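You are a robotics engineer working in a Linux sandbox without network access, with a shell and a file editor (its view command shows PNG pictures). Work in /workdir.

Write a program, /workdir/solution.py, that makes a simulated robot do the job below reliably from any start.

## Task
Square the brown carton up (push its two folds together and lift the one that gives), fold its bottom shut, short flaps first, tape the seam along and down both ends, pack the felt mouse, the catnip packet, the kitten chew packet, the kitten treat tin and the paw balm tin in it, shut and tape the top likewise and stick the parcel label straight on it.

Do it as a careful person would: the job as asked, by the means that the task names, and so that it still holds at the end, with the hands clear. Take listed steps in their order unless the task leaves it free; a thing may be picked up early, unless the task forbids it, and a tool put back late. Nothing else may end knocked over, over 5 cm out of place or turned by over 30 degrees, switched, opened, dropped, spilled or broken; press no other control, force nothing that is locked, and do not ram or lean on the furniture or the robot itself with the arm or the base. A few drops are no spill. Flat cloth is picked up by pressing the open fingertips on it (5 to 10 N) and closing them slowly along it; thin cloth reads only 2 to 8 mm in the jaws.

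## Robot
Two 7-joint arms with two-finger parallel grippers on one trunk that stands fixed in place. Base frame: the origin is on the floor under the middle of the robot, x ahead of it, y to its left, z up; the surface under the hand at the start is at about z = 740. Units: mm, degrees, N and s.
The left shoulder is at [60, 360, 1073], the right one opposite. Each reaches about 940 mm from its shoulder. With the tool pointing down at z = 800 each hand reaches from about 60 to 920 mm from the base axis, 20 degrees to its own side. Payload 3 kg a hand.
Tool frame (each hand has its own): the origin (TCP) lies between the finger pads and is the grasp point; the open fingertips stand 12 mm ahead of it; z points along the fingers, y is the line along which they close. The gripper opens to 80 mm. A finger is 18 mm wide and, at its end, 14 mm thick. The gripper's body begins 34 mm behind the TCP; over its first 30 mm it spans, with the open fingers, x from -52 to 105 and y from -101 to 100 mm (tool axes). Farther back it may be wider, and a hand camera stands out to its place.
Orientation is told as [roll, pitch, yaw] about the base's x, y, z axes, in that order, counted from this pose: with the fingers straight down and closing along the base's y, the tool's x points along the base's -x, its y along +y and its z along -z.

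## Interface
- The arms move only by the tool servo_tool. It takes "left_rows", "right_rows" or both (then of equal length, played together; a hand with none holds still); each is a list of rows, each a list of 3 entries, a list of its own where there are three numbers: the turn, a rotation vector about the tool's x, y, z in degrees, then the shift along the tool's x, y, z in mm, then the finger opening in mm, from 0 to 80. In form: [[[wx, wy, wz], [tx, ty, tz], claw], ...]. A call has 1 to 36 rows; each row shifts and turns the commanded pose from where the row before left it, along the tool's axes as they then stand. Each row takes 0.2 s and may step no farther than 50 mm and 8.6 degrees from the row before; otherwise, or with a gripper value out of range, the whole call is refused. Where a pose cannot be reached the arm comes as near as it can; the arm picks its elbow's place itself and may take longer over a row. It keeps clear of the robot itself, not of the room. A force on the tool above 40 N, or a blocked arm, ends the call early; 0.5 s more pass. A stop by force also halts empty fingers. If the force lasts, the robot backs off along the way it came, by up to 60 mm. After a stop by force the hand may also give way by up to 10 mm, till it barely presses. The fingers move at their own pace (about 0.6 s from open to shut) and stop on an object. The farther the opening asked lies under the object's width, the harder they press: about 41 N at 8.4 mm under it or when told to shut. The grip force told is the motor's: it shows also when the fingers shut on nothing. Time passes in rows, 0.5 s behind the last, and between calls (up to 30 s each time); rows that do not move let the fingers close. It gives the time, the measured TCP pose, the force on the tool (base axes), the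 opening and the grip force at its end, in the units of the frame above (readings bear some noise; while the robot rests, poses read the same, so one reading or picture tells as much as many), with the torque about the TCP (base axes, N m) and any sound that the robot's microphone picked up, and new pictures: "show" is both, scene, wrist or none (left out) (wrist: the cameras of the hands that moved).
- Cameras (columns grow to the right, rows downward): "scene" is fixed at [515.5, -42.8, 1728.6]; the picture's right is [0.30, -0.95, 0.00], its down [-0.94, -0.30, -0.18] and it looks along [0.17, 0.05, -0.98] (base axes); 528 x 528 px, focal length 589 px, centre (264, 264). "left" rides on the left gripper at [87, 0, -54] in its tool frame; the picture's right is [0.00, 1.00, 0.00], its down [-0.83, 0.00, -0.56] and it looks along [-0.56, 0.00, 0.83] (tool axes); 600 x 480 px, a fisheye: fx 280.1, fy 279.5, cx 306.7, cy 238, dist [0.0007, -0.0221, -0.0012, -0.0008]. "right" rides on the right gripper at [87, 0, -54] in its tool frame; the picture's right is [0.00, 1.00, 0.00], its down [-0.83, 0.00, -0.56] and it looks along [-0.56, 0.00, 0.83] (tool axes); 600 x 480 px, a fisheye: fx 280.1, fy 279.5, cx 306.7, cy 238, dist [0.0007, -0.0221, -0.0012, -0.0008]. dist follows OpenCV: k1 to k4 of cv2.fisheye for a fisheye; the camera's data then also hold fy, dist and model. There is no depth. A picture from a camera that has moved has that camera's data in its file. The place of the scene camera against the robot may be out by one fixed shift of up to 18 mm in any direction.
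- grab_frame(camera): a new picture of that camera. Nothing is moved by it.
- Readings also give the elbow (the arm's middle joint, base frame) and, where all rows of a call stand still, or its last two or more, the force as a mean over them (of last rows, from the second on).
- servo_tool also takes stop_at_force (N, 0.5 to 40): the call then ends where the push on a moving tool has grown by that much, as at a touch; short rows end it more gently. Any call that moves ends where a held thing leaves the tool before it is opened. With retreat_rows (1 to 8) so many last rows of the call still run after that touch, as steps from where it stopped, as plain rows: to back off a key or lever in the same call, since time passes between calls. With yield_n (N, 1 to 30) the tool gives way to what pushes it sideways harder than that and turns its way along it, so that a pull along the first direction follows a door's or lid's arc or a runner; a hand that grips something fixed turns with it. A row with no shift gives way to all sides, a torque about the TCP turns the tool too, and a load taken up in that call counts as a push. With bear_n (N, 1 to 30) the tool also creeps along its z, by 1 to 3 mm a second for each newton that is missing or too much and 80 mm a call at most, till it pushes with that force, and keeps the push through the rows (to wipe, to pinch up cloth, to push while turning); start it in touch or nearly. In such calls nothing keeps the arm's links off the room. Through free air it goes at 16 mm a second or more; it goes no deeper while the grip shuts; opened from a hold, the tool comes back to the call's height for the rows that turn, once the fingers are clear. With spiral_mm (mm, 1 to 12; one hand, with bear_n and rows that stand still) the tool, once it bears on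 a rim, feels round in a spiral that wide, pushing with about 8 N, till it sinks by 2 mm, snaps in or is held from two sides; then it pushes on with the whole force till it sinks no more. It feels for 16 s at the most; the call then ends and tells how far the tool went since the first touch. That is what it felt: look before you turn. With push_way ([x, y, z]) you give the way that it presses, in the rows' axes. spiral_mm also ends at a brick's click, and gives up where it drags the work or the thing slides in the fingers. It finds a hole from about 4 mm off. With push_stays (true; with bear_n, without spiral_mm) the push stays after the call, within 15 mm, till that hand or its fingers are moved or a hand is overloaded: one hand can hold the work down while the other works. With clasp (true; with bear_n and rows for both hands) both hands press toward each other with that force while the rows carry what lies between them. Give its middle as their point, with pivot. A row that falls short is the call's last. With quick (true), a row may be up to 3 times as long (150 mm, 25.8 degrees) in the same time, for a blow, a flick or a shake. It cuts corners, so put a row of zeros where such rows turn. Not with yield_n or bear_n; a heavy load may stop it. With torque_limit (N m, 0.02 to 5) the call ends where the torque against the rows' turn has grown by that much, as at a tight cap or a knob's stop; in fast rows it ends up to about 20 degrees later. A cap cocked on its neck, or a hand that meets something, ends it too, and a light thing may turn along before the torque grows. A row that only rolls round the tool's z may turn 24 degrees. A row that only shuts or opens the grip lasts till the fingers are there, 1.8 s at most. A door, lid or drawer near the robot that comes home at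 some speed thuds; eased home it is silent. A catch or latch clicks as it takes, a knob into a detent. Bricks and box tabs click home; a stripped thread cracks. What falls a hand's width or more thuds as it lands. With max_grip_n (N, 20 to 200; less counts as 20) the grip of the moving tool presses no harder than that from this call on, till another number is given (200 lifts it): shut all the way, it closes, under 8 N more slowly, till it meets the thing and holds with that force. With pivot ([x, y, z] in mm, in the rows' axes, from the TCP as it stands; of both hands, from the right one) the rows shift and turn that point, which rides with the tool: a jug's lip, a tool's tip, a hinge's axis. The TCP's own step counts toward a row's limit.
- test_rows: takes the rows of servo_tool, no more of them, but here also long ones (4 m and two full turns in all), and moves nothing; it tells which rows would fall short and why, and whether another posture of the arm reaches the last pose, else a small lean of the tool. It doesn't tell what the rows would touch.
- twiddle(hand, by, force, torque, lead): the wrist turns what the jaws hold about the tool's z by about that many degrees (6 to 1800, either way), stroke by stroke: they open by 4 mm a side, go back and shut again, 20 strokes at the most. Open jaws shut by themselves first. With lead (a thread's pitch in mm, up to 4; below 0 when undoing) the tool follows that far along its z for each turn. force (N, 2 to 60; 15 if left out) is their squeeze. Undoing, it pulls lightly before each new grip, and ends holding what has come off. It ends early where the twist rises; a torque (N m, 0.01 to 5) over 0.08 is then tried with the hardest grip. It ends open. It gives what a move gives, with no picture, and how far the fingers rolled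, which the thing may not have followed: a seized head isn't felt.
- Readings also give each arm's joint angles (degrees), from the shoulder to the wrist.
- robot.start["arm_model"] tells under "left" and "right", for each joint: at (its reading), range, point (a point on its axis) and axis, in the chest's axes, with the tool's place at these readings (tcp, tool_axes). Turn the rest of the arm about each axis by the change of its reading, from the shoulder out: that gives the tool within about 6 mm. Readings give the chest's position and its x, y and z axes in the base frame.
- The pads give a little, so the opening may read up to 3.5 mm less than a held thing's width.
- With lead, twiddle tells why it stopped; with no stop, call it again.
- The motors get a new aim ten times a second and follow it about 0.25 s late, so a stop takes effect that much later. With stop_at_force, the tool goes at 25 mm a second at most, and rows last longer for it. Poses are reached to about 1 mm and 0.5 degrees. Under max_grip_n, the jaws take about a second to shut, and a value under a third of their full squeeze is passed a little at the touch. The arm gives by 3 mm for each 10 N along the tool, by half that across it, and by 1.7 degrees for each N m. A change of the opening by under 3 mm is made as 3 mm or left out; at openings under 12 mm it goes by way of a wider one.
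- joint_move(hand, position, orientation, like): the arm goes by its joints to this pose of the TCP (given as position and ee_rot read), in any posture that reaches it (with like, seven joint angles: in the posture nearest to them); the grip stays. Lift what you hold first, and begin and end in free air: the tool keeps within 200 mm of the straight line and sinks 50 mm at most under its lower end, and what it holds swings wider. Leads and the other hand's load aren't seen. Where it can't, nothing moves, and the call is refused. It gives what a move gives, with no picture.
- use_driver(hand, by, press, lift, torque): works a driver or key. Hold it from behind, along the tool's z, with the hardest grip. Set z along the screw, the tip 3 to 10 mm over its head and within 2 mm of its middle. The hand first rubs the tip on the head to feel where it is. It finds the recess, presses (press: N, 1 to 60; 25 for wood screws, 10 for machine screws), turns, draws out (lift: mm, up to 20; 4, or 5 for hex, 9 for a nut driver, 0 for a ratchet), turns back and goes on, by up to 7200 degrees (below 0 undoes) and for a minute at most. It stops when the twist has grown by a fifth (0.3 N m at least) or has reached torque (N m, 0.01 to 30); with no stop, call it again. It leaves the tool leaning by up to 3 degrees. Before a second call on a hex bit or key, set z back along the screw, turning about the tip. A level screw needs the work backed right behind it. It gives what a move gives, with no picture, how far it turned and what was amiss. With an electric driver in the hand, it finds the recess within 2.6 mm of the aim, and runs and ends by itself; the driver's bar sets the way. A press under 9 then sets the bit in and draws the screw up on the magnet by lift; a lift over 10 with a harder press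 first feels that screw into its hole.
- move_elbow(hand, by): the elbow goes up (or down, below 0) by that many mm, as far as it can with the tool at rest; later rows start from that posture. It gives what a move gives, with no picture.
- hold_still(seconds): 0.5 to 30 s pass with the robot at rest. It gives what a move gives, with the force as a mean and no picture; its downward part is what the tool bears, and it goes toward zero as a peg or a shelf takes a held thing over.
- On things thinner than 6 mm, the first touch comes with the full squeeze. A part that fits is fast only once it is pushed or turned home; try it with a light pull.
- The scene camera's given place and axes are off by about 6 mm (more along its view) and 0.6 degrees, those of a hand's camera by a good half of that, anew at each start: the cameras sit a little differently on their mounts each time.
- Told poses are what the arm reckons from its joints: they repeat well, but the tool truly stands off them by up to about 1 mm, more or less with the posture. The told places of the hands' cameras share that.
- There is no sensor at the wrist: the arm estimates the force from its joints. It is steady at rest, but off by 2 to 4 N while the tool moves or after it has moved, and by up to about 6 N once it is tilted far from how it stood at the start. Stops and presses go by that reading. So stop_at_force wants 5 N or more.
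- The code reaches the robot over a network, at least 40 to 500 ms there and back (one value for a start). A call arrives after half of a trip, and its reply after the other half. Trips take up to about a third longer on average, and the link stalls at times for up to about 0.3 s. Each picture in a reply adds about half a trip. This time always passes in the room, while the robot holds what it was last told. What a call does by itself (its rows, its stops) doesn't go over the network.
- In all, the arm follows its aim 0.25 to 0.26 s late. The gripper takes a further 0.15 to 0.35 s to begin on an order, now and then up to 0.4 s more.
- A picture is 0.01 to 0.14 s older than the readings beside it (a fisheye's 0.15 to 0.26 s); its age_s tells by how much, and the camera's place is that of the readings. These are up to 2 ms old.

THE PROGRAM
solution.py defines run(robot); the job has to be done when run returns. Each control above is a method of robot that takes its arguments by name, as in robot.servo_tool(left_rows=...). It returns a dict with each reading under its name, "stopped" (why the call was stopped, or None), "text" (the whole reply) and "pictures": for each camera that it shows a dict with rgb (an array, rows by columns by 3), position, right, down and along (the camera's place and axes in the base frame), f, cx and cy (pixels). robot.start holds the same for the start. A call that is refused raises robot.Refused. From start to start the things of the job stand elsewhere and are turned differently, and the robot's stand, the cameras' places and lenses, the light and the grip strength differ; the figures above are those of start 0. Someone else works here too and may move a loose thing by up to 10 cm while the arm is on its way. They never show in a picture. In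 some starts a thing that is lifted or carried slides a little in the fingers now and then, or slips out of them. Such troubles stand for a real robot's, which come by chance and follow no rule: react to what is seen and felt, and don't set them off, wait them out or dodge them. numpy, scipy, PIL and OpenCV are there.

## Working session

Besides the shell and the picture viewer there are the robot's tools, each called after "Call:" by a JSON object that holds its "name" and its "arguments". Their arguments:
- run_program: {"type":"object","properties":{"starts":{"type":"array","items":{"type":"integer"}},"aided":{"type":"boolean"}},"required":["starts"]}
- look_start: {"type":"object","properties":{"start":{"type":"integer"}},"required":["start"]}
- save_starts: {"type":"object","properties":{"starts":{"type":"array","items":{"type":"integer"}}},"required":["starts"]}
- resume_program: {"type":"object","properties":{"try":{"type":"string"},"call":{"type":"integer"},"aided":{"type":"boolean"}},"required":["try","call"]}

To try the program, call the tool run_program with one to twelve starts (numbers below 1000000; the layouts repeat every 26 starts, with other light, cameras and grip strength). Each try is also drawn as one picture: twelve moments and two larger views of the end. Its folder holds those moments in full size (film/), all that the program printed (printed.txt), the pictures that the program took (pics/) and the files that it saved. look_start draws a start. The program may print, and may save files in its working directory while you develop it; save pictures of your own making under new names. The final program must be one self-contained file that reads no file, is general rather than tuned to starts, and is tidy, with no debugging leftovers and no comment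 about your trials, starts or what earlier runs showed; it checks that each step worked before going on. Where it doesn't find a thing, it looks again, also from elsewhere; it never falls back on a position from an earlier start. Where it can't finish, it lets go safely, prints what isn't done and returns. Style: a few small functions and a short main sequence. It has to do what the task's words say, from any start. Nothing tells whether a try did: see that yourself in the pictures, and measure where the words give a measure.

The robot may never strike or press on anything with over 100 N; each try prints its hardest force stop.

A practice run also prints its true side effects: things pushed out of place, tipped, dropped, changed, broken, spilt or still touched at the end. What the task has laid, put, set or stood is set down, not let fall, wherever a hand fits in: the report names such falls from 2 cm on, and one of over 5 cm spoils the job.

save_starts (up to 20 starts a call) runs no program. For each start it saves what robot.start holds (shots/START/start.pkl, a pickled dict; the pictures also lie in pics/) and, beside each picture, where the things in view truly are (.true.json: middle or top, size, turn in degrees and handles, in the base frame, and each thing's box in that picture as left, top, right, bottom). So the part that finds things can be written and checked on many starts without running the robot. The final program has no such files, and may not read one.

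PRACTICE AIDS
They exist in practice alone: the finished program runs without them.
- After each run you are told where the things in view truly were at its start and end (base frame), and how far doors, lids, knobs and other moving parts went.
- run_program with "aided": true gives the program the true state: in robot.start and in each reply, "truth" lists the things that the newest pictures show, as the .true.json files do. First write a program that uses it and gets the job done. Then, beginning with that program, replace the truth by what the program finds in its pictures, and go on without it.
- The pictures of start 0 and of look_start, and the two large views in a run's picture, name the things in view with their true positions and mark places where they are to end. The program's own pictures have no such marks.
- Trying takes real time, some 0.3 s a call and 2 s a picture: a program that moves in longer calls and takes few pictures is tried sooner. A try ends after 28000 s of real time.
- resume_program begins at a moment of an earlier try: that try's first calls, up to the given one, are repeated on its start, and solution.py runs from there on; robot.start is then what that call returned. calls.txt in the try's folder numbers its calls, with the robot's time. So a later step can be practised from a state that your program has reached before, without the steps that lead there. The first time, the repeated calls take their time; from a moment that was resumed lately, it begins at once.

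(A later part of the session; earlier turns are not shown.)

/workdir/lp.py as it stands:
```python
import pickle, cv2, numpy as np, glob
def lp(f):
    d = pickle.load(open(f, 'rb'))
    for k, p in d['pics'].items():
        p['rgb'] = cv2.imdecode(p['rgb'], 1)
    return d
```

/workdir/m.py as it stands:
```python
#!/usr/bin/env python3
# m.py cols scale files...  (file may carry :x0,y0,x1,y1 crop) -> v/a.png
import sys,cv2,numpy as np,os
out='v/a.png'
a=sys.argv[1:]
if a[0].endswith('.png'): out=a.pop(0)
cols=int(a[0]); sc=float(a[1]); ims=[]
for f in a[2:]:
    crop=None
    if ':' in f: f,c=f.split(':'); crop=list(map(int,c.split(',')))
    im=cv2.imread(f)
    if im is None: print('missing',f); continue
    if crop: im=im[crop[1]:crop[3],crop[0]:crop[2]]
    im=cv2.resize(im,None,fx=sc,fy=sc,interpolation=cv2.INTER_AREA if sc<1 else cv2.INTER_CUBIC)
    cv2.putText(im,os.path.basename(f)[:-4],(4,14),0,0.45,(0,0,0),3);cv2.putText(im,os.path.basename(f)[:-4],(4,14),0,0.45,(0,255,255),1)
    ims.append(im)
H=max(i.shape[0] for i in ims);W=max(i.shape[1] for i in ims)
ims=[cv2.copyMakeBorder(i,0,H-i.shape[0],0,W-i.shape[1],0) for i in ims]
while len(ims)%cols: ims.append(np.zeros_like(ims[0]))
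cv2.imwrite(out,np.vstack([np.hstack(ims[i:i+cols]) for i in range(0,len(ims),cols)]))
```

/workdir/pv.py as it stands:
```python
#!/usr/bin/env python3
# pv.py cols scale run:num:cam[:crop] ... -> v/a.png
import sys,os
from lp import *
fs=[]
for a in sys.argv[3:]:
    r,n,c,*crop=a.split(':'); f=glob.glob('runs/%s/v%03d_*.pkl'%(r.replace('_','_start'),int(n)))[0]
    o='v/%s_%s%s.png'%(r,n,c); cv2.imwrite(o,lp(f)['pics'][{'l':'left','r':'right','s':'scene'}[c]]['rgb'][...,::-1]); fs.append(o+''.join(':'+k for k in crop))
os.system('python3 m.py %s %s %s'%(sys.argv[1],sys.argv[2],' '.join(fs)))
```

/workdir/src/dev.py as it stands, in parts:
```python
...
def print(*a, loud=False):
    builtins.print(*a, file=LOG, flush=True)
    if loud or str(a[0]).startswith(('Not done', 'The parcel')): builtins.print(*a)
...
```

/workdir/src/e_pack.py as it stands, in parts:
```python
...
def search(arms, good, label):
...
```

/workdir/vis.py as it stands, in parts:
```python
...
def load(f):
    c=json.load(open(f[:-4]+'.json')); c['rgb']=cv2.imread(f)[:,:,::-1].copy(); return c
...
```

Call:
{"name": "run_program", "arguments": {"starts": [42,29,44,46,49,50,51,31], "aided": true}}

```text
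start 42: the program ran to its end; ended at 704 s after 311 calls; force stops 0; side effects: none; picture: runs/079_start42/film.png
truly, at the start (base frame, mm): brown carton middle [721.0, -45.0, 742.0], turned -85.0 degrees; felt mouse middle [711.0, 123.0, 762.0], turned 0.0 degrees; brown carton inside top [681.0, -49.0, 828.0], turned -85.0 degrees; catnip packet middle [886.0, 263.0, 766.0], turned -88.0 degrees; kitten chew packet middle [802.0, 265.0, 767.0], turned -93.0 degrees; kitten treat tin middle [886.0, 143.0, 771.0], turned -90.0 degrees; paw balm tin middle [806.0, 165.0, 764.0], turned -90.0 degrees; parcel label middle [633.0, 247.0, 825.0], turned -90.0 degrees; label feeder middle [659.0, 247.0, 787.0], turned -90.0 degrees; brown carton back bottom flap middle [648.0, -222.0, 752.0], turned to 0.0 degrees (shut 90.0, open 0.0); brown carton right bottom flap middle [654.0, -247.0, 745.0], turned to -0.0 degrees (shut 90.0, open 0.0); brown carton front bottom flap middle [632.0, -53.0, 742.0], turned to 0.0 degrees (shut 90.0, open 0.0); brown carton left bottom flap middle [634.0, -28.0, 749.0], turned to 0.0 degrees (shut 90.0, open 0.0); brown carton back wall middle [736.0, -214.0, 752.0], turned to 178.0 degrees (shut 90.0, open 0.0); brown carton right wall middle [739.0, -239.0, 745.0], turned to 2.0 degrees (shut 90.0, open 0.0); brown carton left wall middle [718.0, -20.0, 749.0], turned to 2.0 degrees (shut 90.0, open 0.0)
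truly, at the end (base frame, mm): brown carton middle [555.0, -198.0, 787.0], turned 160.0 degrees; felt mouse middle [627.0, 119.0, 762.0], turned 0.0 degrees; catnip packet middle [886.0, 263.0, 766.0], turned -88.0 degrees; kitten chew packet middle [802.0, 265.0, 767.0], turned -93.0 degrees; kitten treat tin middle [886.0, 143.0, 771.0], turned -90.0 degrees; paw balm tin middle [806.0, 165.0, 764.0], turned -90.0 degrees; parcel label middle [633.0, 247.0, 825.0], turned -90.0 degrees; brown carton front top flap middle [556.0, -197.0, 876.0], turned to 1.2 degrees (shut 90.0, open 0.0); brown carton left top flap middle [687.0, -153.0, 872.0], turned to 0.0 degrees (shut 90.0, open 0.0); label feeder middle [659.0, 247.0, 787.0], turned -90.0 degrees; blue tape gun middle [719.0, -432.0, 779.0], turned -6.0 degrees; tea towel middle [500.0, 652.0, 882.0], its own corners [[333.0, 765.0, 880.0], [335.0, 761.0, 882.0], [342.0, 762.0, 883.0], [346.0, 762.0, 886.0]], 27% lying open; tape gun board middle [728.0, -435.0, 745.0], turned -98.0 degrees; brown carton left wall middle [687.0, -153.0, 787.0], turned to 87.7 degrees (shut 90.0, open 0.0); brown carton right top flap middle [478.0, -77.0, 872.0], turned to 0.6 degrees (shut 90.0, open 0.0); goods board middle [750.0, 205.0, 745.0], turned -90.0 degrees
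truly, parts that move: brown carton back bottom flap turns from 90 (shut) to 0 (open) degrees: 0 at the start, -35.4 to 90.3 on the way, 90.1 at the end; brown carton right bottom flap turns from 90 (shut) to 0 (open) degrees: -0 at the start, -0 to 90.9 on the way, 89.9 at the end; brown carton front bottom flap turns from 90 (shut) to 0 (open) degrees: 0 at the start, -1.5 to 90.3 on the way, 90.1 at the end; brown carton left bottom flap turns from 90 (shut) to 0 (open) degrees: 0 at the start, 0 to 90.8 on the way, 89.9 at the end; brown carton back wall turns from 90 (shut) to 0 (open) degrees: 178 at the start, 54.8 to 178 on the way, 92.3 at the end; brown carton right wall turns from 90 (shut) to 0 (open) degrees: 2 at the start, 2 to 125.2 on the way, 87.7 at the end; brown carton left wall turns from 90 (shut) to 0 (open) degrees: 2 at the start, 2 to 125.2 on the way, 87.7 at the end; brown carton back top flap turns from 90 (shut) to 0 (open) degrees: 0 at the start, -34.9 to 6.8 on the way, -30 at the end
FAILED #206 t=479 the hand met something on its way to the felt mouse | pick:1082 < pack:1153
FAILED #232 t=535 the hand met something on its way to the felt mouse | pick:1082 < pack:1153
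FAILED #257 t=591 the hand met something on its way to the felt mouse | pick:1082 < pack:1153
FAILED #280 t=639 the hand met something on its way to the felt mouse | pick:1082 < pack:1153
FAILED #303 t=688 the hand met something on its way to the felt mouse | pick:1082 < pack:1153
Not done: pack the felt mouse, pack the catnip packet, pack the kitten chew packet, pack the kitten treat tin, pack the paw balm tin, shut and tape its top, stick the label on.

start 29: the program ran to its end; ended at 828 s after 435 calls; force stops 0; side effects: gift gun is still touched; picture: runs/079_start29/film.png
truly, at the start (base frame, mm): brown carton middle [673.0, -16.0, 742.0], turned -83.0 degrees; felt mouse middle [661.0, 173.0, 762.0], turned 0.0 degrees; brown carton inside top [634.0, -21.0, 828.0], turned -83.0 degrees; catnip packet middle [836.0, 313.0, 766.0], turned -88.0 degrees; kitten chew packet middle [752.0, 315.0, 767.0], turned -93.0 degrees; kitten treat tin middle [836.0, 193.0, 771.0], turned -90.0 degrees; paw balm tin middle [756.0, 215.0, 764.0], turned -90.0 degrees; parcel label middle [583.0, 297.0, 825.0], turned -90.0 degrees; label feeder middle [609.0, 297.0, 787.0], turned -90.0 degrees; brown carton back bottom flap middle [606.0, -196.0, 752.0], turned to 0.0 degrees (shut 90.0, open 0.0); brown carton right bottom flap middle [613.0, -220.0, 745.0], turned to -0.0 degrees (shut 90.0, open 0.0); brown carton back wall middle [694.0, -185.0, 752.0], turned to 178.0 degrees (shut 90.0, open 0.0); brown carton front bottom flap middle [585.0, -27.0, 742.0], turned to 0.0 degrees (shut 90.0, open 0.0); blue tape gun middle [669.0, -387.0, 779.0], turned 9.0 degrees; brown carton left bottom flap middle [585.0, -2.0, 749.0], turned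 to 0.0 degrees (shut 90.0, open 0.0); goods board middle [700.0, 255.0, 745.0], turned -90.0 degrees
truly, at the end (base frame, mm): parcel label middle [583.0, 297.0, 825.0], turned -90.0 degrees; blue tape gun middle [515.0, -288.0, 1052.0], turned 19.0 degrees; brown carton front top flap middle [566.0, -166.0, 833.0], turned to 90.3 degrees (shut 90.0, open 0.0); brown carton right top flap middle [516.0, -97.0, 829.0], turned to 90.0 degrees (shut 90.0, open 0.0); label feeder middle [609.0, 297.0, 787.0], turned -90.0 degrees; brown carton back top flap middle [592.0, -82.0, 833.0], turned to 90.3 degrees (shut 90.0, open 0.0); brown carton right wall middle [475.0, -83.0, 787.0], turned to 87.7 degrees (shut 90.0, open 0.0); brown carton left wall middle [683.0, -165.0, 787.0], turned to 87.7 degrees (shut 90.0, open 0.0); goods board middle [700.0, 255.0, 745.0], turned -90.0 degrees; brown carton back wall middle [608.0, -42.0, 787.0], turned to 92.3 degrees (shut 90.0, open 0.0); tape gun board middle [673.0, -385.0, 745.0], turned -83.0 degrees; tea towel middle [450.0, 702.0, 882.0], its own corners [[283.0, 815.0, 880.0], [285.0, 811.0, 882.0], [292.0, 812.0, 883.0], [296.0, 812.0, 886.0]], 27% lying open
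truly, parts that move: brown carton back bottom flap turns from 90 (shut) to 0 (open) degrees: 0 at the start, -34.7 to 90.3 on the way, 90 at the end; brown carton right bottom flap turns from 90 (shut) to 0 (open) degrees: -0 at the start, -0 to 92 on the way, 89.7 at the end; brown carton back wall turns from 90 (shut) to 0 (open) degrees: 178 at the start, 55.7 to 178 on the way, 92.3 at the end; brown carton front bottom flap turns from 90 (shut) to 0 (open) degrees: 0 at the start, -1.5 to 90.3 on the way, 90 at the end; brown carton left bottom flap turns from 90 (shut) to 0 (open) degrees: 0 at the start, 0 to 91.6 on the way, 89.7 at the end; brown carton back top flap turns from 90 (shut) to 0 (open) degrees: 0 at the start, -34.8 to 90.3 on the way, 90.3 at the end; brown carton right wall turns from 90 (shut) to 0 (open) degrees: 2 at the start, 2 to 124.3 on the way, 87.7 at the end; brown carton right top flap turns from 90 (shut) to 0 (open) degrees: -0 at the start, -1.5 to 91.8 on the way, 90 at the end
FAILED #423 t=816 a pose was out of reach | move:147 < put_gun_back:869 < shut_and_tape:956
Not done: shut and tape its top, stick the label on.

start 44: the program ran to its end; ended at 966 s after 486 calls; force stops 0; side effects: none; picture: runs/079_start44/film.png
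truly, at the start (base frame, mm): brown carton middle [647.0, -37.0, 742.0], turned -98.0 degrees; felt mouse middle [661.0, 173.0, 762.0], turned 0.0 degrees; brown carton inside top [608.0, -32.0, 828.0], turned -98.0 degrees; catnip packet middle [836.0, 313.0, 766.0], turned -88.0 degrees; kitten chew packet middle [752.0, 315.0, 767.0], turned -93.0 degrees; kitten treat tin middle [836.0, 193.0, 771.0], turned -90.0 degrees; paw balm tin middle [756.0, 215.0, 764.0], turned -90.0 degrees; parcel label middle [583.0, 297.0, 825.0], turned -90.0 degrees; tea towel middle [450.0, 702.0, 882.0], its own corners [[283.0, 815.0, 880.0], [285.0, 811.0, 882.0], [292.0, 812.0, 883.0], [296.0, 812.0, 886.0]], 27% lying open; ironing board middle [350.0, 700.0, 439.0], turned 0.0 degrees; brown carton back wall middle [623.0, -205.0, 752.0], turned to 178.0 degrees (shut 90.0, open 0.0); brown carton back bottom flap middle [535.0, -193.0, 752.0], turned to 0.0 degrees (shut 90.0, open 0.0); brown carton right wall middle [619.0, -230.0, 745.0], turned to 2.0 degrees (shut 90.0, open 0.0); brown carton right bottom flap middle [535.0, -218.0, 745.0], turned to -0.0 degrees (shut 90.0, open 0.0); brown carton front bottom flap middle [559.0, -25.0, 742.0], turned to 0.0 degrees (shut 90.0, open 0.0); brown carton left wall middle [650.0, -12.0, 749.0], turned to 2.0 degrees (shut 90.0, open 0.0)
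truly, at the end (base frame, mm): brown carton middle [557.0, -194.0, 787.0], turned 161.0 degrees; parcel label middle [565.0, -150.0, 835.0], turned -109.0 degrees; label feeder middle [609.0, 297.0, 787.0], turned -90.0 degrees; brown carton front top flap middle [571.0, -153.0, 833.0], turned to 90.2 degrees (shut 90.0, open 0.0); brown carton left top flap middle [646.0, -134.0, 829.0], turned to 89.9 degrees (shut 90.0, open 0.0); blue tape gun middle [765.0, -449.0, 779.0], turned 1.0 degrees; goods board middle [700.0, 255.0, 745.0], turned -90.0 degrees; brown carton left wall middle [687.0, -147.0, 787.0], turned to 87.7 degrees (shut 90.0, open 0.0); tape gun board middle [771.0, -449.0, 745.0], turned -92.0 degrees; brown carton right top flap middle [517.0, -87.0, 829.0], turned to 89.9 degrees (shut 90.0, open 0.0); brown carton back top flap middle [593.0, -68.0, 833.0], turned to 90.2 degrees (shut 90.0, open 0.0); tea towel middle [450.0, 702.0, 882.0], its own corners [[283.0, 815.0, 880.0], [285.0, 811.0, 882.0], [292.0, 812.0, 883.0], [296.0, 812.0, 886.0]], 27% lying open
truly, parts that move: brown carton back wall turns from 90 (shut) to 0 (open) degrees: 178 at the start, 55.3 to 178 on the way, 92.3 at the end; brown carton back bottom flap turns from 90 (shut) to 0 (open) degrees: 0 at the start, -34.5 to 90.3 on the way, 90 at the end; brown carton right wall turns from 90 (shut) to 0 (open) degrees: 2 at the start, 2 to 124.7 on the way, 87.7 at the end; brown carton right bottom flap turns from 90 (shut) to 0 (open) degrees: -0 at the start, -0 to 91.4 on the way, 89.7 at the end; brown carton front bottom flap turns from 90 (shut) to 0 (open) degrees: 0 at the start, -1.5 to 90.3 on the way, 90 at the end; brown carton left wall turns from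 90 (shut) to 0 (open) degrees: 2 at the start, 2 to 124.7 on the way, 87.7 at the end; brown carton right top flap turns from 90 (shut) to 0 (open) degrees: -0 at the start, -1.4 to 92.1 on the way, 89.9 at the end; brown carton back top flap turns from 90 (shut) to 0 (open) degrees: 0 at the start, -34.8 to 90.3 on the way, 90.2 at the end
FAILED #314 t=620 stopped in row 4 (left hand): the held thing left the tool; the commanded pose is now the  | move:147 < pick:1089 < pack:1153
peek labelled [ 581.9 -110.8  -19.    -2.4] (array([ -3.2, -42.5,   0.7]), np.float64(0.0), 0) l F[-1.4 -2.3 -1.3] w14.4 r F[-0.6 -0.6 -0.1] w43.9
The parcel is done.

start 46: the program ran to its end; ended at 248 s after 117 calls; force stops 3, the hardest at 105 N; side effects: gift gun is still touched; picture: runs/079_start46/film.png
truly, at the start (base frame, mm): brown carton middle [668.0, -23.0, 742.0], turned -90.0 degrees; felt mouse middle [661.0, 173.0, 762.0], turned 0.0 degrees; brown carton inside top [629.0, -22.0, 828.0], turned -90.0 degrees; catnip packet middle [836.0, 313.0, 766.0], turned -88.0 degrees; kitten chew packet middle [752.0, 315.0, 767.0], turned -93.0 degrees; kitten treat tin middle [836.0, 193.0, 771.0], turned -90.0 degrees; paw balm tin middle [756.0, 215.0, 764.0], turned -90.0 degrees; parcel label middle [583.0, 297.0, 825.0], turned -90.0 degrees; brown carton back bottom flap middle [578.0, -192.0, 752.0], turned to 0.0 degrees (shut 90.0, open 0.0); brown carton back wall middle [667.0, -193.0, 752.0], turned to 178.0 degrees (shut 90.0, open 0.0); brown carton front bottom flap middle [579.0, -22.0, 742.0], turned to 0.0 degrees (shut 90.0, open 0.0); brown carton left bottom flap middle [583.0, 3.0, 749.0], turned to 0.0 degrees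 (shut 90.0, open 0.0); label feeder middle [609.0, 297.0, 787.0], turned -90.0 degrees; brown carton left wall middle [668.0, 2.0, 749.0], turned to 2.0 degrees (shut 90.0, open 0.0); brown carton back top flap middle [756.0, -193.0, 752.0], turned to 0.0 degrees (shut 90.0, open 0.0); brown carton front top flap middle [757.0, -23.0, 742.0], turned to 0.0 degrees (shut 90.0, open 0.0)
truly, at the end (base frame, mm): brown carton middle [662.0, -301.0, 751.0], turned 35.0 degrees; felt mouse middle [661.0, 173.0, 762.0], turned 0.0 degrees; catnip packet middle [836.0, 313.0, 766.0], turned -88.0 degrees; kitten chew packet middle [752.0, 315.0, 767.0], turned -93.0 degrees; kitten treat tin middle [836.0, 193.0, 771.0], turned -90.0 degrees; paw balm tin middle [756.0, 215.0, 764.0], turned -90.0 degrees; parcel label middle [583.0, 297.0, 825.0], turned -90.0 degrees; blue tape gun middle [643.0, -363.0, 1096.0], turned 0.0 degrees; brown carton back wall middle [666.0, -282.0, 923.0], turned to 92.3 degrees (shut 90.0, open 0.0); brown carton back bottom flap middle [693.0, -323.0, 884.0], turned to 89.9 degrees (shut 90.0, open 0.0); brown carton back top flap middle [615.0, -210.0, 917.0], turned to 0.2 degrees (shut 90.0, open 0.0); brown carton left wall middle [573.0, -357.0, 842.0], turned to 87.7 degrees (shut 90.0, open 0.0); brown carton left bottom flap middle [633.0, -366.0, 841.0], turned to 89.7 degrees (shut 90.0, open 0.0); brown carton left top flap middle [524.0, -288.0, 836.0], turned to 0.1 degrees (shut 90.0, open 0.0); brown carton right bottom flap middle [745.0, -286.0, 839.0], turned to 89.7 degrees (shut 90.0, open 0.0); brown carton front bottom flap middle [689.0, -334.0, 797.0], turned to 89.9 degrees (shut 90.0, open 0.0)
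truly, parts that move: brown carton back bottom flap turns from 90 (shut) to 0 (open) degrees: 0 at the start, -35.4 to 90.3 on the way, 89.9 at the end; brown carton back wall turns from 90 (shut) to 0 (open) degrees: 178 at the start, 54.9 to 178 on the way, 92.3 at the end; brown carton front bottom flap turns from 90 (shut) to 0 (open) degrees: 0 at the start, -1.5 to 90.3 on the way, 89.9 at the end; brown carton left bottom flap turns from 90 (shut) to 0 (open) degrees: 0 at the start, 0 to 92.1 on the way, 89.7 at the end; brown carton left wall turns from 90 (shut) to 0 (open) degrees: 2 at the start, 2 to 125.1 on the way, 87.7 at the end; brown carton back top flap turns from 90 (shut) to 0 (open) degrees: 0 at the start, 0 to 1.1 on the way, 0.2 at the end; brown carton front top flap turns from 90 (shut) to 0 (open) degrees: 0 at the start, -0.3 to 2.2 on the way, -0.2 at the end; brown carton right wall turns from 90 (shut) to 0 (open) degrees: 2 at the start, 2 to 125.1 on the way, 87.7 at the end
FAILED #103 t=224 stopped in row 25 (right hand): the force on the tool passed its limit at 42 N (the readin | move:147 < go:152 < tape_seam:911 < shut_and_tape:955
Not done: shut and tape its bottom, lay it over, stand it upright, pack the felt mouse, pack the catnip packet, pack the kitten chew packet, pack the kitten treat tin, pack the paw balm tin, shut and tape its top, stick the label on.

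start 49: the program ran to its end; ended at 590 s after 310 calls; force stops 0; side effects: none; picture: runs/079_start49/film.png
truly, at the start (base frame, mm): brown carton middle [630.0, 5.0, 742.0], turned -78.0 degrees; felt mouse middle [661.0, 173.0, 762.0], turned 0.0 degrees; brown carton inside top [591.0, -3.0, 828.0], turned -78.0 degrees; catnip packet middle [836.0, 313.0, 766.0], turned -88.0 degrees; kitten chew packet middle [752.0, 315.0, 767.0], turned -93.0 degrees; kitten treat tin middle [836.0, 193.0, 771.0], turned -90.0 degrees; paw balm tin middle [756.0, 215.0, 764.0], turned -90.0 degrees; parcel label middle [583.0, 297.0, 825.0], turned -90.0 degrees; label feeder middle [609.0, 297.0, 787.0], turned -90.0 degrees; brown carton back wall middle [664.0, -162.0, 752.0], turned to 178.0 degrees (shut 90.0, open 0.0); brown carton right wall middle [669.0, -187.0, 745.0], turned to 2.0 degrees (shut 90.0, open 0.0); brown carton back bottom flap middle [577.0, -180.0, 752.0], turned to 0.0 degrees (shut 90.0, open 0.0); brown carton right bottom flap middle [586.0, -204.0, 745.0], turned to -0.0 degrees (shut 90.0, open 0.0); brown carton back top flap middle [751.0, -144.0, 752.0], turned to 0.0 degrees (shut 90.0, open 0.0); brown carton right top flap middle [753.0, -169.0, 745.0], turned to -0.0 degrees (shut 90.0, open 0.0); goods board middle [700.0, 255.0, 745.0], turned -90.0 degrees
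truly, at the end (base frame, mm): brown carton middle [555.0, -195.0, 787.0], turned 160.0 degrees; felt mouse middle [605.0, 202.0, 762.0], turned 8.0 degrees; catnip packet middle [836.0, 313.0, 766.0], turned -88.0 degrees; kitten chew packet middle [752.0, 315.0, 767.0], turned -93.0 degrees; kitten treat tin middle [836.0, 193.0, 771.0], turned -90.0 degrees; paw balm tin middle [756.0, 215.0, 764.0], turned -90.0 degrees; parcel label middle [583.0, 298.0, 825.0], turned -90.0 degrees; brown carton front top flap middle [555.0, -195.0, 876.0], turned to -0.1 degrees (shut 90.0, open 0.0); label feeder middle [609.0, 298.0, 787.0], turned -90.0 degrees; brown carton left top flap middle [687.0, -149.0, 872.0], turned to -0.0 degrees (shut 90.0, open 0.0); blue tape gun middle [690.0, -419.0, 779.0], turned 12.0 degrees; tape gun board middle [697.0, -418.0, 745.0], turned -81.0 degrees; goods board middle [700.0, 255.0, 745.0], turned -90.0 degrees; brown carton left wall middle [687.0, -149.0, 787.0], turned to 87.7 degrees (shut 90.0, open 0.0); brown carton right top flap middle [476.0, -75.0, 872.0], turned to 0.1 degrees (shut 90.0, open 0.0); tea towel middle [450.0, 702.0, 882.0], its own corners [[283.0, 815.0, 880.0], [285.0, 811.0, 882.0], [292.0, 812.0, 883.0], [296.0, 812.0, 886.0]], 27% lying open
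truly, parts that move: brown carton back wall turns from 90 (shut) to 0 (open) degrees: 178 at the start, 55.4 to 178 on the way, 92.3 at the end; brown carton right wall turns from 90 (shut) to 0 (open) degrees: 2 at the start, 2 to 124.6 on the way, 87.7 at the end; brown carton back bottom flap turns from 90 (shut) to 0 (open) degrees: 0 at the start, -35.4 to 90.3 on the way, 90.1 at the end; brown carton right bottom flap turns from 90 (shut) to 0 (open) degrees: -0 at the start, -0 to 90.7 on the way, 89.9 at the end; brown carton back top flap turns from 90 (shut) to 0 (open) degrees: 0 at the start, -34.6 to 7.3 on the way, -29.3 at the end; brown carton right top flap turns from 90 (shut) to 0 (open) degrees: -0 at the start, -0 to 0.1 on the way, 0.1 at the end; brown carton left wall turns from 90 (shut) to 0 (open) degrees: 2 at the start, 2 to 124.6 on the way, 87.7 at the end; brown carton left top flap turns from 90 (shut) to 0 (open) degrees: 0 at the start, 0 to 0 on the way, -0 at the end
FAILED #200 t=407 the felt mouse is not well in the fingers | pick:1088 < pack:1153
FAILED #227 t=448 the hand met something on its way to the felt mouse | pick:1082 < pack:1153
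FAILED #252 t=491 the hand met something on its way to the felt mouse | pick:1082 < pack:1153
FAILED #277 t=534 the hand met something on its way to the felt mouse | pick:1082 < pack:1153
FAILED #302 t=576 the hand met something on its way to the felt mouse | pick:1082 < pack:1153
Not done: pack the felt mouse, pack the catnip packet, pack the kitten chew packet, pack the kitten treat tin, pack the paw balm tin, shut and tape its top, stick the label on.

start 50: the program ran to its end; ended at 719 s after 383 calls; force stops 1, the hardest at 40 N; side effects: gift gun is still touched; picture: runs/079_start50/film.png
truly, at the start (base frame, mm): brown carton middle [675.0, -8.0, 742.0], turned -88.0 degrees; felt mouse middle [661.0, 173.0, 762.0], turned 0.0 degrees; brown carton inside top [635.0, -10.0, 828.0], turned -88.0 degrees; catnip packet middle [836.0, 313.0, 766.0], turned -88.0 degrees; kitten chew packet middle [752.0, 315.0, 767.0], turned -93.0 degrees; kitten treat tin middle [836.0, 193.0, 771.0], turned -90.0 degrees; paw balm tin middle [756.0, 215.0, 764.0], turned -90.0 degrees; parcel label middle [583.0, 297.0, 825.0], turned -90.0 degrees; brown carton back bottom flap middle [592.0, -182.0, 752.0], turned to 0.0 degrees (shut 90.0, open 0.0); brown carton right bottom flap middle [597.0, -207.0, 745.0], turned to -0.0 degrees (shut 90.0, open 0.0); brown carton back wall middle [681.0, -178.0, 752.0], turned to 178.0 degrees (shut 90.0, open 0.0); brown carton right wall middle [682.0, -204.0, 745.0], turned to 2.0 degrees (shut 90.0, open 0.0); label feeder middle [609.0, 297.0, 787.0], turned -90.0 degrees; brown carton front bottom flap middle [586.0, -12.0, 742.0], turned to 0.0 degrees (shut 90.0, open 0.0); brown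 carton left bottom flap middle [589.0, 13.0, 749.0], turned to 0.0 degrees (shut 90.0, open 0.0); brown carton back top flap middle [770.0, -175.0, 752.0], turned to 0.0 degrees (shut 90.0, open 0.0)
truly, at the end (base frame, mm): brown carton middle [563.0, -193.0, 787.0], turned 163.0 degrees; parcel label middle [583.0, 297.0, 825.0], turned -90.0 degrees; blue tape gun middle [819.0, -270.0, 1034.0], turned -148.0 degrees; carton leaflet middle [970.0, -131.0, 873.0], turned -86.0 degrees; label feeder middle [609.0, 297.0, 787.0], turned -90.0 degrees; brown carton left top flap middle [651.0, -131.0, 830.0], turned to 88.9 degrees (shut 90.0, open 0.0); brown carton left wall middle [693.0, -142.0, 787.0], turned to 87.7 degrees (shut 90.0, open 0.0); brown carton front top flap middle [573.0, -160.0, 859.0], turned to 52.7 degrees (shut 90.0, open 0.0); brown carton back top flap middle [598.0, -58.0, 859.0], turned to 52.8 degrees (shut 90.0, open 0.0); goods board middle [700.0, 255.0, 745.0], turned -90.0 degrees; tape gun board middle [705.0, -454.0, 745.0], turned -94.0 degrees; brown carton right top flap middle [521.0, -88.0, 830.0], turned to 88.9 degrees (shut 90.0, open 0.0); tea towel middle [450.0, 702.0, 882.0], its own corners [[283.0, 815.0, 880.0], [285.0, 811.0, 882.0], [292.0, 812.0, 883.0], [296.0, 812.0, 886.0]], 27% lying open; brown carton back wall middle [608.0, -25.0, 787.0], turned to 92.3 degrees (shut 90.0, open 0.0)
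truly, parts that move: brown carton back bottom flap turns from 90 (shut) to 0 (open) degrees: 0 at the start, -35.2 to 90.3 on the way, 90 at the end; brown carton right bottom flap turns from 90 (shut) to 0 (open) degrees: -0 at the start, -0 to 91.1 on the way, 89.7 at the end; brown carton back wall turns from 90 (shut) to 0 (open) degrees: 178 at the start, 54.7 to 178 on the way, 92.3 at the end; brown carton right wall turns from 90 (shut) to 0 (open) degrees: 2 at the start, 2 to 125.3 on the way, 87.7 at the end; brown carton front bottom flap turns from 90 (shut) to 0 (open) degrees: 0 at the start, -1.5 to 90.3 on the way, 90 at the end; brown carton left bottom flap turns from 90 (shut) to 0 (open) degrees: 0 at the start, 0 to 91 on the way, 89.7 at the end; brown carton back top flap turns from 90 (shut) to 0 (open) degrees: 0 at the start, -35.5 to 90.2 on the way, 52.8 at the end; brown carton left wall turns from 90 (shut) to 0 (open) degrees: 2 at the start, 2 to 125.3 on the way, 87.7 at the end
FAILED #371 t=703 stopped in row 24 (right hand): the force on the tool passed its limit at 40 N (the readin | move:147 < go:152 < tape_seam:911 < shut_and_tape:955
Not done: shut and tape its top, stick the label on.

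start 51: the program ran to its end; ended at 550 s after 303 calls; force stops 0; side effects: none; picture: runs/079_start51/film.png
truly, at the start (base frame, mm): brown carton middle [636.0, -2.0, 742.0], turned -100.0 degrees; felt mouse middle [661.0, 173.0, 762.0], turned 0.0 degrees; brown carton inside top [597.0, 5.0, 828.0], turned -100.0 degrees; catnip packet middle [836.0, 313.0, 766.0], turned -88.0 degrees; kitten chew packet middle [752.0, 315.0, 767.0], turned -93.0 degrees; kitten treat tin middle [836.0, 193.0, 771.0], turned -90.0 degrees; paw balm tin middle [756.0, 215.0, 764.0], turned -90.0 degrees; parcel label middle [583.0, 297.0, 825.0], turned -90.0 degrees; label feeder middle [609.0, 297.0, 787.0], turned -90.0 degrees; brown carton back wall middle [605.0, -169.0, 752.0], turned to 178.0 degrees (shut 90.0, open 0.0); brown carton back top flap middle [693.0, -185.0, 752.0], turned to 0.0 degrees (shut 90.0, open 0.0); brown carton right wall middle [601.0, -194.0, 745.0], turned to 2.0 degrees (shut 90.0, open 0.0); brown carton right top flap middle [684.0, -209.0, 745.0], turned to -0.0 degrees (shut 90.0, open 0.0); brown carton back bottom flap middle [518.0, -153.0, 752.0], turned to 0.0 degrees (shut 90.0, open 0.0); brown carton right bottom flap middle [517.0, -178.0, 745.0], turned to -0.0 degrees (shut 90.0, open 0.0); brown carton left wall middle [641.0, 23.0, 749.0], turned to 2.0 degrees (shut 90.0, open 0.0)
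truly, at the end (base frame, mm): brown carton middle [555.0, -198.0, 787.0], turned 160.0 degrees; felt mouse middle [591.0, 168.0, 762.0], turned 0.0 degrees; catnip packet middle [836.0, 313.0, 766.0], turned -88.0 degrees; kitten chew packet middle [752.0, 315.0, 767.0], turned -93.0 degrees; kitten treat tin middle [836.0, 193.0, 771.0], turned -90.0 degrees; paw balm tin middle [756.0, 215.0, 764.0], turned -90.0 degrees; parcel label middle [583.0, 297.0, 825.0], turned -90.0 degrees; brown carton front top flap middle [555.0, -198.0, 876.0], turned to 0.3 degrees (shut 90.0, open 0.0); label feeder middle [609.0, 297.0, 787.0], turned -90.0 degrees; brown carton left top flap middle [686.0, -153.0, 872.0], turned to 0.0 degrees (shut 90.0, open 0.0); blue tape gun middle [654.0, -442.0, 779.0], turned 2.0 degrees; tape gun board middle [664.0, -443.0, 745.0], turned -90.0 degrees; goods board middle [700.0, 255.0, 745.0], turned -90.0 degrees; brown carton left wall middle [686.0, -153.0, 787.0], turned to 87.7 degrees (shut 90.0, open 0.0); brown carton right top flap middle [476.0, -78.0, 872.0], turned to 0.5 degrees (shut 90.0, open 0.0); brown carton left bottom flap middle [645.0, -140.0, 746.0], turned to 89.9 degrees (shut 90.0, open 0.0)
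truly, parts that move: brown carton back wall turns from 90 (shut) to 0 (open) degrees: 178 at the start, 54.9 to 178 on the way, 92.3 at the end; brown carton back top flap turns from 90 (shut) to 0 (open) degrees: 0 at the start, -35.4 to 1 on the way, -30.1 at the end; brown carton right wall turns from 90 (shut) to 0 (open) degrees: 2 at the start, 2 to 125.1 on the way, 87.7 at the end; brown carton right top flap turns from 90 (shut) to 0 (open) degrees: -0 at the start, -0 to 0.5 on the way, 0.5 at the end; brown carton back bottom flap turns from 90 (shut) to 0 (open) degrees: 0 at the start, -35 to 90.3 on the way, 90.2 at the end; brown carton right bottom flap turns from 90 (shut) to 0 (open) degrees: -0 at the start, -0 to 91.3 on the way, 89.9 at the end; brown carton left wall turns from 90 (shut) to 0 (open) degrees: 2 at the start, 2 to 125.1 on the way, 87.7 at the end; brown carton left bottom flap turns from 90 (shut) to 0 (open) degrees: 0 at the start, 0 to 91.7 on the way, 89.9 at the end
FAILED #193 t=377 the felt mouse is not well in the fingers | pick:1088 < pack:1153
FAILED #220 t=418 the hand met something on its way to the felt mouse | pick:1082 < pack:1153
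FAILED #245 t=457 the hand met something on its way to the felt mouse | pick:1082 < pack:1153
FAILED #270 t=498 the hand met something on its way to the felt mouse | pick:1082 < pack:1153
FAILED #295 t=538 the hand met something on its way to the felt mouse | pick:1082 < pack:1153
Not done: pack the felt mouse, pack the catnip packet, pack the kitten chew packet, pack the kitten treat tin, pack the paw balm tin, shut and tape its top, stick the label on.

start 31: the program ran to its end; ended at 904 s after 474 calls; force stops 0; side effects: none; picture: runs/079_start31/film.png
truly, at the start (base frame, mm): brown carton middle [714.0, -48.0, 742.0], turned -81.0 degrees; felt mouse middle [717.0, 127.0, 762.0], turned 0.0 degrees; brown carton inside top [675.0, -54.0, 828.0], turned -81.0 degrees; catnip packet middle [892.0, 266.0, 766.0], turned -88.0 degrees; kitten chew packet middle [808.0, 268.0, 767.0], turned -93.0 degrees; kitten treat tin middle [892.0, 146.0, 771.0], turned -90.0 degrees; paw balm tin middle [812.0, 168.0, 764.0], turned -90.0 degrees; parcel label middle [639.0, 251.0, 825.0], turned -90.0 degrees; label feeder middle [665.0, 251.0, 787.0], turned -90.0 degrees; brown carton back bottom flap middle [652.0, -229.0, 752.0], turned to 0.0 degrees (shut 90.0, open 0.0); brown carton right bottom flap middle [660.0, -253.0, 745.0], turned to -0.0 degrees (shut 90.0, open 0.0); goods board middle [756.0, 208.0, 745.0], turned -90.0 degrees; brown carton back wall middle [740.0, -216.0, 752.0], turned to 178.0 degrees (shut 90.0, open 0.0); brown carton right wall middle [744.0, -241.0, 745.0], turned to 2.0 degrees (shut 90.0, open 0.0); brown carton back top flap middle [828.0, -202.0, 752.0], turned to 0.0 degrees (shut 90.0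, open 0.0); brown carton front bottom flap middle [626.0, -61.0, 742.0], turned to 0.0 degrees (shut 90.0, open 0.0)
truly, at the end (base frame, mm): brown carton middle [559.0, -189.0, 787.0], turned 162.0 degrees; parcel label middle [570.0, -145.0, 835.0], turned -108.0 degrees; label feeder middle [665.0, 251.0, 787.0], turned -90.0 degrees; brown carton front top flap middle [572.0, -148.0, 833.0], turned to 90.2 degrees (shut 90.0, open 0.0); blue tape gun middle [716.0, -451.0, 779.0], turned -11.0 degrees; tea towel middle [500.0, 652.0, 882.0], its own corners [[333.0, 765.0, 880.0], [335.0, 761.0, 882.0], [342.0, 762.0, 883.0], [346.0, 762.0, 886.0]], 27% lying open; brown carton left top flap middle [647.0, -129.0, 829.0], turned to 89.9 degrees (shut 90.0, open 0.0); tape gun board middle [721.0, -454.0, 745.0], turned -103.0 degrees; brown carton left wall middle [689.0, -140.0, 787.0], turned to 87.7 degrees (shut 90.0, open 0.0); brown carton right top flap middle [518.0, -83.0, 829.0], turned to 89.9 degrees (shut 90.0, open 0.0); brown carton back top flap middle [593.0, -63.0, 833.0], turned to 90.2 degrees (shut 90.0, open 0.0); goods board middle [756.0, 208.0, 745.0], turned -90.0 degrees; ironing board middle [400.0, 650.0, 439.0], turned 0.0 degrees
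truly, parts that move: brown carton back bottom flap turns from 90 (shut) to 0 (open) degrees: 0 at the start, -34.9 to 90.2 on the way, 90 at the end; brown carton right bottom flap turns from 90 (shut) to 0 (open) degrees: -0 at the start, -0 to 90.6 on the way, 89.7 at the end; brown carton back wall turns from 90 (shut) to 0 (open) degrees: 178 at the start, 55 to 178 on the way, 92.3 at the end; brown carton right wall turns from 90 (shut) to 0 (open) degrees: 2 at the start, 2 to 125 on the way, 87.7 at the end; brown carton back top flap turns from 90 (shut) to 0 (open) degrees: 0 at the start, -35 to 90.3 on the way, 90.2 at the end; brown carton front bottom flap turns from 90 (shut) to 0 (open) degrees: 0 at the start, -1.5 to 90.3 on the way, 90 at the end; brown carton left wall turns from 90 (shut) to 0 (open) degrees: 2 at the start, 2 to 125 on the way, 87.7 at the end; brown carton front top flap turns from 90 (shut) to 0 (open) degrees: 0 at the start, -1.5 to 90.3 on the way, 90.2 at the end
peek labelled [ 582.5 -105.4  -18.    -2.3] (array([  0.3, -41.5,   0.7]), np.float64(0.0), 0) l F[ 0.   0.4 -0.8] w14.2 r F[-0.3 -0.3 -0.5] w44.1
The parcel is done.
```

```bash
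cd /workdir; for s in 46 50 29; do echo == $s; tail -22 runs/079_start$s/log.txt | grep -v "^While\|^Not done" | cut -c1-260 | tail -$([ $s = 29 ] && echo 14 || echo 16); done; ls runs/079_start46/film | head -30
```

```text
== 46
SEE 11 #77 t=176 carton [ 588.3 -134.1  -20.9    2.3   89.2   82.9   33.3  -29.6] q0.25 err [ 2.4 -0.   0.1  0.3] bb-29 fb34 ft2 lb88 rb82 
SEE 12 #79 t=181 carton [ 589.4 -130.7  -20.     2.3   90.3   89.5   88.5  -29.8] q0.28 err [ 1.9 -0.7  1.   0.5] bb-29 fb90 ft0 lb89 rb89 rt0 
shut #82 t=189 l[ 511.5 -103.7  930.7] F[-3.1  3.6  8.4] w50 r[ 661.7 -194.9  933.8] F[-1.1 -0.5  9.2] w0
SEE 13 #86 t=193 carton [ 587.  -132.4  -19.9    2.1   84.3   91.1   88.4   88.6] q0.20 err [0.5 0.1 0.1 0.1] bb90 fb89 lb89 lt0 rb89 
   wide search (array([ 580.5, -121.2,  -20. ,    2.4,   89.9,   90.1,   89.8,   88.1]), np.float64(0.12759939580855179)) (array([502.1, -91.3, -19.6,   1.9,  90.6,  90.3,  89.8,  89.6]), np.float64(0.13600804121183546))
SEE 14 #89 t=196 carton [502.1 -91.3 -19.6   1.9  90.6  90.3  89.8  89.6] q0.14 err [-80.8  31.4   0.4  -0.4] bb90 fb89 lb89 lt0 rb89 
SEE 15 #92 t=205 carton [ 577.5 -107.   -19.9    2.9   89.9   90.2   90.8   89.2] q0.17 err [-81.5  29.7   0.1   0.6] bb89 fb89 lb89 lt0 rb89 
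SEE 16 #94 t=207 tape gun [ 826.5 -423.     9. ] q0.30 err  
SEE 17 #96 t=209 tape gun [ 828.7 -421.3    9. ] q0.28 err [-1.9 -0.6] 
   #103 NOTE stopped in row 25 (right hand): the force on the tool passed its limit at 42 N (the readings are from after the stop); the commanded pose is now the measured one
FAILED #103 t=224 stopped in row 25 (right hand): the force on the tool passed its limit at 42 N (the readin | move:147 < go:152 < tape_seam:911 < shut_and_tape:955
end #103 t=224 l[ 584.5 -109.3  930.8] F[-7.5  3.   6.5] w50 q[40 35  2 88 -1 56 22] r[ 860.3 -203.8 1021.2] F[3.2 1.  7.4] w24 q[-13  55  20  65  75  70 109]
SEE 18 #106 t=224 failed None q0.00 err  
   #111 NOTE heard: snap
   #112 NOTE stopped in row 5 (right hand): the force on the tool passed its limit at 105 N (the readings are from after the stop); the commanded pose is now the measured one
   #115 NOTE stopped in row 5 (right hand): the force on the tool passed its limit at 68 N (the readings are from after the stop); the commanded pose is now the measured one
== 50
SEE 41 #330 t=616 carton [ 587.3 -120.8  -19.2   -1.7   -1.4   -1.4   -2.2  -29.9] q0.22 err [-1.1  1.2 -0.2  0.3] bb90 bt-29 ft-1 lt-1 rb89 rt-1 
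SEE 42 #335 t=631 carton [ 585.1 -120.2  -19.1   -2.    56.    -3.4   -1.7  -30. ] q0.22 err [-0.4  0.9 -0.1 -0.1] bt-29 ft-1 lb89 lt-1 rt55 
SEE 43 #341 t=646 carton [ 587.8 -119.4  -18.6   -2.1   55.2   55.4   -2.2  -30.3] q0.26 err [-0.6  0.3 -0.6 -0.4] bb90 bt-29 ft-1 lt55 rt55 
SEE 44 #348 t=663 carton [ 588.9 -123.2  -19.6   -2.2   82.9   87.8   33.9  -30.4] q0.27 err [-0.1 -1.  -0.6 -0.5] bt-29 fb90 ft34 lb89 lt88 rt82 
SEE 45 #350 t=667 carton [ 590.9 -120.3  -18.2   -2.3   90.2   89.2   87.2  -29.3] q0.29 err [ 1.2  0.2 -0.2 -0.1] bb90 bt-29 fb90 ft90 lb89 lt89 rt89 
shut #353 t=675 l[512.7 -97.3 846.7] F[-0.1  1.3  9.8] w51 r[ 664.3 -183.1  849.6] F[0.3 1.5 9.7] w0
SEE 46 #357 t=679 carton [ 588.3 -123.5  -16.8   -2.4   83.4   87.8   88.4   88.2] q0.18 err [-0.7 -0.5  0.2 -0. ] bb90 bt90 fb90 ft89 rb89 rt89 
SEE 47 #360 t=682 carton [ 585.1 -111.1  -17.1   -2.    89.5   89.7   87.6   88. ] q0.21 err [-0.9 -1.1 -0.1  0.4] bb90 bt90 fb90 ft89 rb89 rt89 
SEE 48 #362 t=685 tape gun [ 837.7 -503.2    0.2] q0.31 err  
SEE 49 #364 t=687 tape gun [ 840.7 -502.1    0.8] q0.31 err [-0.5  0.3] 
   #371 NOTE stopped in row 24 (right hand): the force on the tool passed its limit at 40 N (the readings are from after the stop); the commanded pose is now the measured one
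FAILED #371 t=703 stopped in row 24 (right hand): the force on the tool passed its limit at 40 N (the readin | move:147 < go:152 < tape_seam:911 < shut_and_tape:955
end #371 t=703 l[510.1 -83.7 849.5] F[0.6 2.3 4.6] w51 q[ 45  31   0 109   0  39  26] r[ 870.1 -190.   903.2] F[-0.2  0.8 -2.2] w22 q[ -6  75  12  44  75  76 108]
SEE 50 #374 t=703 failed None q0.00 err  
   #379 NOTE right hand out of reach, approached as far as the arm can: row 4 (row 4: the arm is stretched; short by 8.0 mm and 4.0 degrees)
   #381 NOTE right hand out of reach, approached as far as the arm can: row 2 (row 2: the arm is stretched; short by 16.0 mm and 8.0 degrees)
== 29
  roller [-129.1  -15.5   52. ] [-1.6 -0.9  1.5] F [ 2.  -0.6 -3.5] [0.28, 0.14, 0.0] w 22.1  [167 -51]
  roller [-126.9  -16.    52. ] [-3.2 -1.1  1.1] F [-0.2 -0.1 -4.1] [0.43, 0.53, -0.05] w 22.1  [166 -51]
  roller [-126.1  -23.    52. ] [-3.  -0.9  1.2] F [-0.9 -0.2 -2.5] [0.24, 0.38, 0.19] w 22.1  [166 -50]
  roller [-125.2  -30.    52. ] [-3.  -1.1  1.1] F [-0.5  0.9 -3.4] [0.61, 0.31, -0.01] w 22.4  [166 -50]
  roller [-124.3  -37.    52. ] [-3.2 -1.4  1.2] F [-1.8  0.6 -3.7] [0.51, 0.48, -0.02] w 22.4  rip [166 -49]
  roller [-123.6  -42.    52. ] [-2.8 -1.3  0.8] F [-1.   1.2 -3.6] [0.43, 0.4, -0.08] w 22.4  [166 -48]
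   #419 NOTE heard: snap
  roller [-161.6   35.    10.  -105. ] [ 1.4 -1.4  1.8] F [ 2.7 -0.2 -5.6] [0.28, -0.03, 0.0] w 22.1  snap [156 -35]
   #423 NOTE right hand out of reach, approached as far as the arm can: row 1 (row 1: joint 5, 6 at its end (1 is at the shoulder); short by 12.0 mm and 8.0 degrees)
FAILED #423 t=816 a pose was out of reach | move:147 < put_gun_back:869 < shut_and_tape:956
end #423 t=816 l[692.8  79.5 943.1] F[0.2 0.3 0.3] w50 q[ 12  33  14  91  -9  57 -82] r[ 495.8 -271.8 1111.6] F[ 2.3 -0.6 -4.9] w22 q[ 92 -81 -77 126 164 -33 -60]
SEE 51 #426 t=816 failed None q0.00 err  
   #431 NOTE right hand out of reach, approached as far as the arm can: row 1 (row 1: joint 5, 6 at its end (1 is at the shoulder); short by 11.0 mm and 7.0 degrees)
   #433 NOTE right hand out of reach, approached as far as the arm can: row 1 (row 1: joint 5, 6 at its end (1 is at the shoulder); short by 11.0 mm and 7.0 degrees)
00_0s.png
01_29s.png
02_42s.png
03_62s.png
04_83s.png
05_95s.png
06_115s.png
07_130s.png
08_162s.png
09_193s.png
10_217s.png
11_248s.png
```

```bash
cd /workdir && for s in 42 49 51; do echo == $s; awk '/STEP.* felt mouse/{f=1} f' runs/079_start$s/log.txt | grep "choice\|^end\|SEE.*mouse" | sed 's/ r\[.*//' | head -11 | cut -c1-150; done; cat > k23.py <<'E'
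from lp import *
import re
seen={}
for f in sorted(glob.glob('runs/07*/v*.pkl')):
    s=int(re.search(r'start(\d+)',f).group(1))%26
    if s in seen: continue
    e=pickle.load(open(f,'rb'))['truth'].get('carton leaflet')
    if e: seen[s]=e
for s in sorted(seen): print(s,seen[s]['centre'],seen[s]['size'],seen[s]['yaw'],seen[s].get('tilt'))
E
python3 k23.py
```

```text
== 42
SEE 22 #199 t=462 felt mouse [644. 124.   0.] q0.17 err [17.  5.] 
   choice [  0  20   5 -10] -10 [644. 124. 775.] 25
SEE 23 #203 t=472 felt mouse [649. 118.   0.] q0.00 err [22. -1.] 
   choice [  0  30   5 -10] -9 [649. 118. 775.] 25
end #206 t=479 l[647.5 116.  782.4] F[-0.7  0.3 -0.7] w50 q[  11   41   14  106  -34   37 -101]
SEE 26 #223 t=512 felt mouse [645. 124.   0.] q0.16 err [18.  5.] 
   choice [  0  30   5 -10] -9 [645. 124. 775.] 25
SEE 27 #227 t=522 felt mouse [649. 119.   0.] q0.00 err [22.  0.] 
   choice [180   0  -5   0] -12 [649. 119. 775.] 25
end #232 t=535 l[649.4 117.5 784.4] F[-0.7  0.8  0.2] w50 q[ 21  40   2 104 -10  38  31]
SEE 30 #248 t=567 felt mouse [645. 123.   0.] q0.17 err [18.  4.] 
== 49
SEE 21 #191 t=393 felt mouse [680. 173.   0.] q0.18 err [19.  0.] 
   choice [180 -20   0   0] 5 [680. 173. 775.] 25
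SEE 22 #195 t=397 felt mouse [678. 173.   0.] q0.00 err [17.  0.] 
   choice [180 -20   0   0] 5 [678. 173. 775.] 25
end #200 t=407 l[678.4 173.6 767.5] F[ 1.7 -1.1 -0.6] w0 q[ 12  43   4 103  -6  34   1]
SEE 25 #218 t=434 felt mouse None q0.18 err  
SEE 26 #220 t=438 felt mouse [622.  205.    8.1] q0.00 err [18.  4.] 
   choice [  0  30   0 -40] -9 [622. 205. 775.] 25
SEE 27 #224 t=444 felt mouse [621.7 204.2   8.1] q0.00 err [17.7  3.2] 
   choice [  0  30   0 -40] -9 [621.7 204.2 775. ] 25
end #227 t=448 l[607.3 193.6 789.4] F[0.3 1.4 0.7] w50 q[ 15  32   7 123 -88  37 -42]
== 51
SEE 20 #184 t=365 felt mouse [682. 174.   0.] q0.19 err [21.  1.] 
   choice [180 -20   0   0] 5 [682. 174. 775.] 25
SEE 21 #188 t=369 felt mouse [680. 174.   0.] q0.00 err [19.  1.] 
   choice [180 -20   0   0] 5 [680. 174. 775.] 25
end #193 t=377 l[679.1 174.  766.4] F[0.2 3.  1.9] w0 q[ 13  43   4 103  -4  34  -1]
SEE 24 #211 t=403 felt mouse [619. 170.   0.] q0.18 err [28.  2.] 
   choice [180 -30   0 -40] -7 [619. 170. 775.] 25
SEE 25 #215 t=408 felt mouse [613. 168.   0.] q0.00 err [22.  0.] 
   choice [180  30  -5  12] -8 [613. 168. 775.] 25
end #220 t=418 l[610.7 164.4 782.7] F[0.  1.7 2. ] w51 q[ 27  34  -7 120 -22  25  71]
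SEE 28 #236 t=442 felt mouse [619. 170.   0.] q0.19 err [28.  2.] 
0 [997.0, -78.0, 873.0] [420.0, 193.0, 265.0] -93.0 0
2 [1020.0, -144.0, 873.0] [420.0, 193.0, 265.0] -96.0 0
3 [1030.0, 12.0, 873.0] [420.0, 193.0, 265.0] -86.0 0
4 [1000.0, -93.0, 873.0] [420.0, 193.0, 265.0] -82.0 0
5 [1060.0, -147.0, 873.0] [420.0, 193.0, 265.0] -88.0 0
6 [1056.0, -64.0, 873.0] [420.0, 193.0, 265.0] -109.0 0
15 [999.0, -8.0, 873.0] [420.0, 193.0, 265.0] -91.0 0
16 [1104.0, -97.0, 873.0] [420.0, 193.0, 265.0] -90.0 0
17 [1067.0, -78.0, 873.0] [420.0, 193.0, 265.0] -94.0 0
18 [1050.0, -39.0, 873.0] [420.0, 193.0, 265.0] -81.0 0
19 [1039.0, 7.0, 873.0] [420.0, 193.0, 265.0] -95.0 0
20 [1040.0, -50.0, 873.0] [420.0, 193.0, 265.0] -104.0 0
21 [1016.0, 6.0, 873.0] [420.0, 193.0, 265.0] -84.0 0
24 [961.0, -132.0, 873.0] [420.0, 193.0, 265.0] -87.0 0
```

```bash
cd /workdir && python3 pv.py 3 0.8 079_50:50:s 079_50:50:r 079_50:50:l 079_46:14:r 079_46:14:l 079_49:26:s 2>&1 | tail -3; ls runs/079_start49/*failed*
```

```text
    o='v/%s_%s%s.png'%(r,n,c); cv2.imwrite(o,lp(f)['pics'][{'l':'left','r':'right','s':'scene'}[c]]['rgb'][...,::-1]); fs.append(o+''.join(':'+k for k in crop))
                                             ~~~~~~~~~~~~~^^^^^^^^^^^^^^^^^^^^^^^^^^^^^^^^^^^^^^^^^
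KeyError: 'scene'
runs/079_start49/v023_failed.pkl
runs/079_start49/v028_failed.pkl
runs/079_start49/v033_failed.pkl
runs/079_start49/v038_failed.pkl
runs/079_start49/v043_failed.pkl
```

```bash
cd /workdir && python3 pv.py 3 0.85 079_50:50:s 079_50:50:r 079_50:50:l 079_46:14:r 079_46:14:l 079_49:28:s 2>&1 | tail -3
```

```text
(no output)
```

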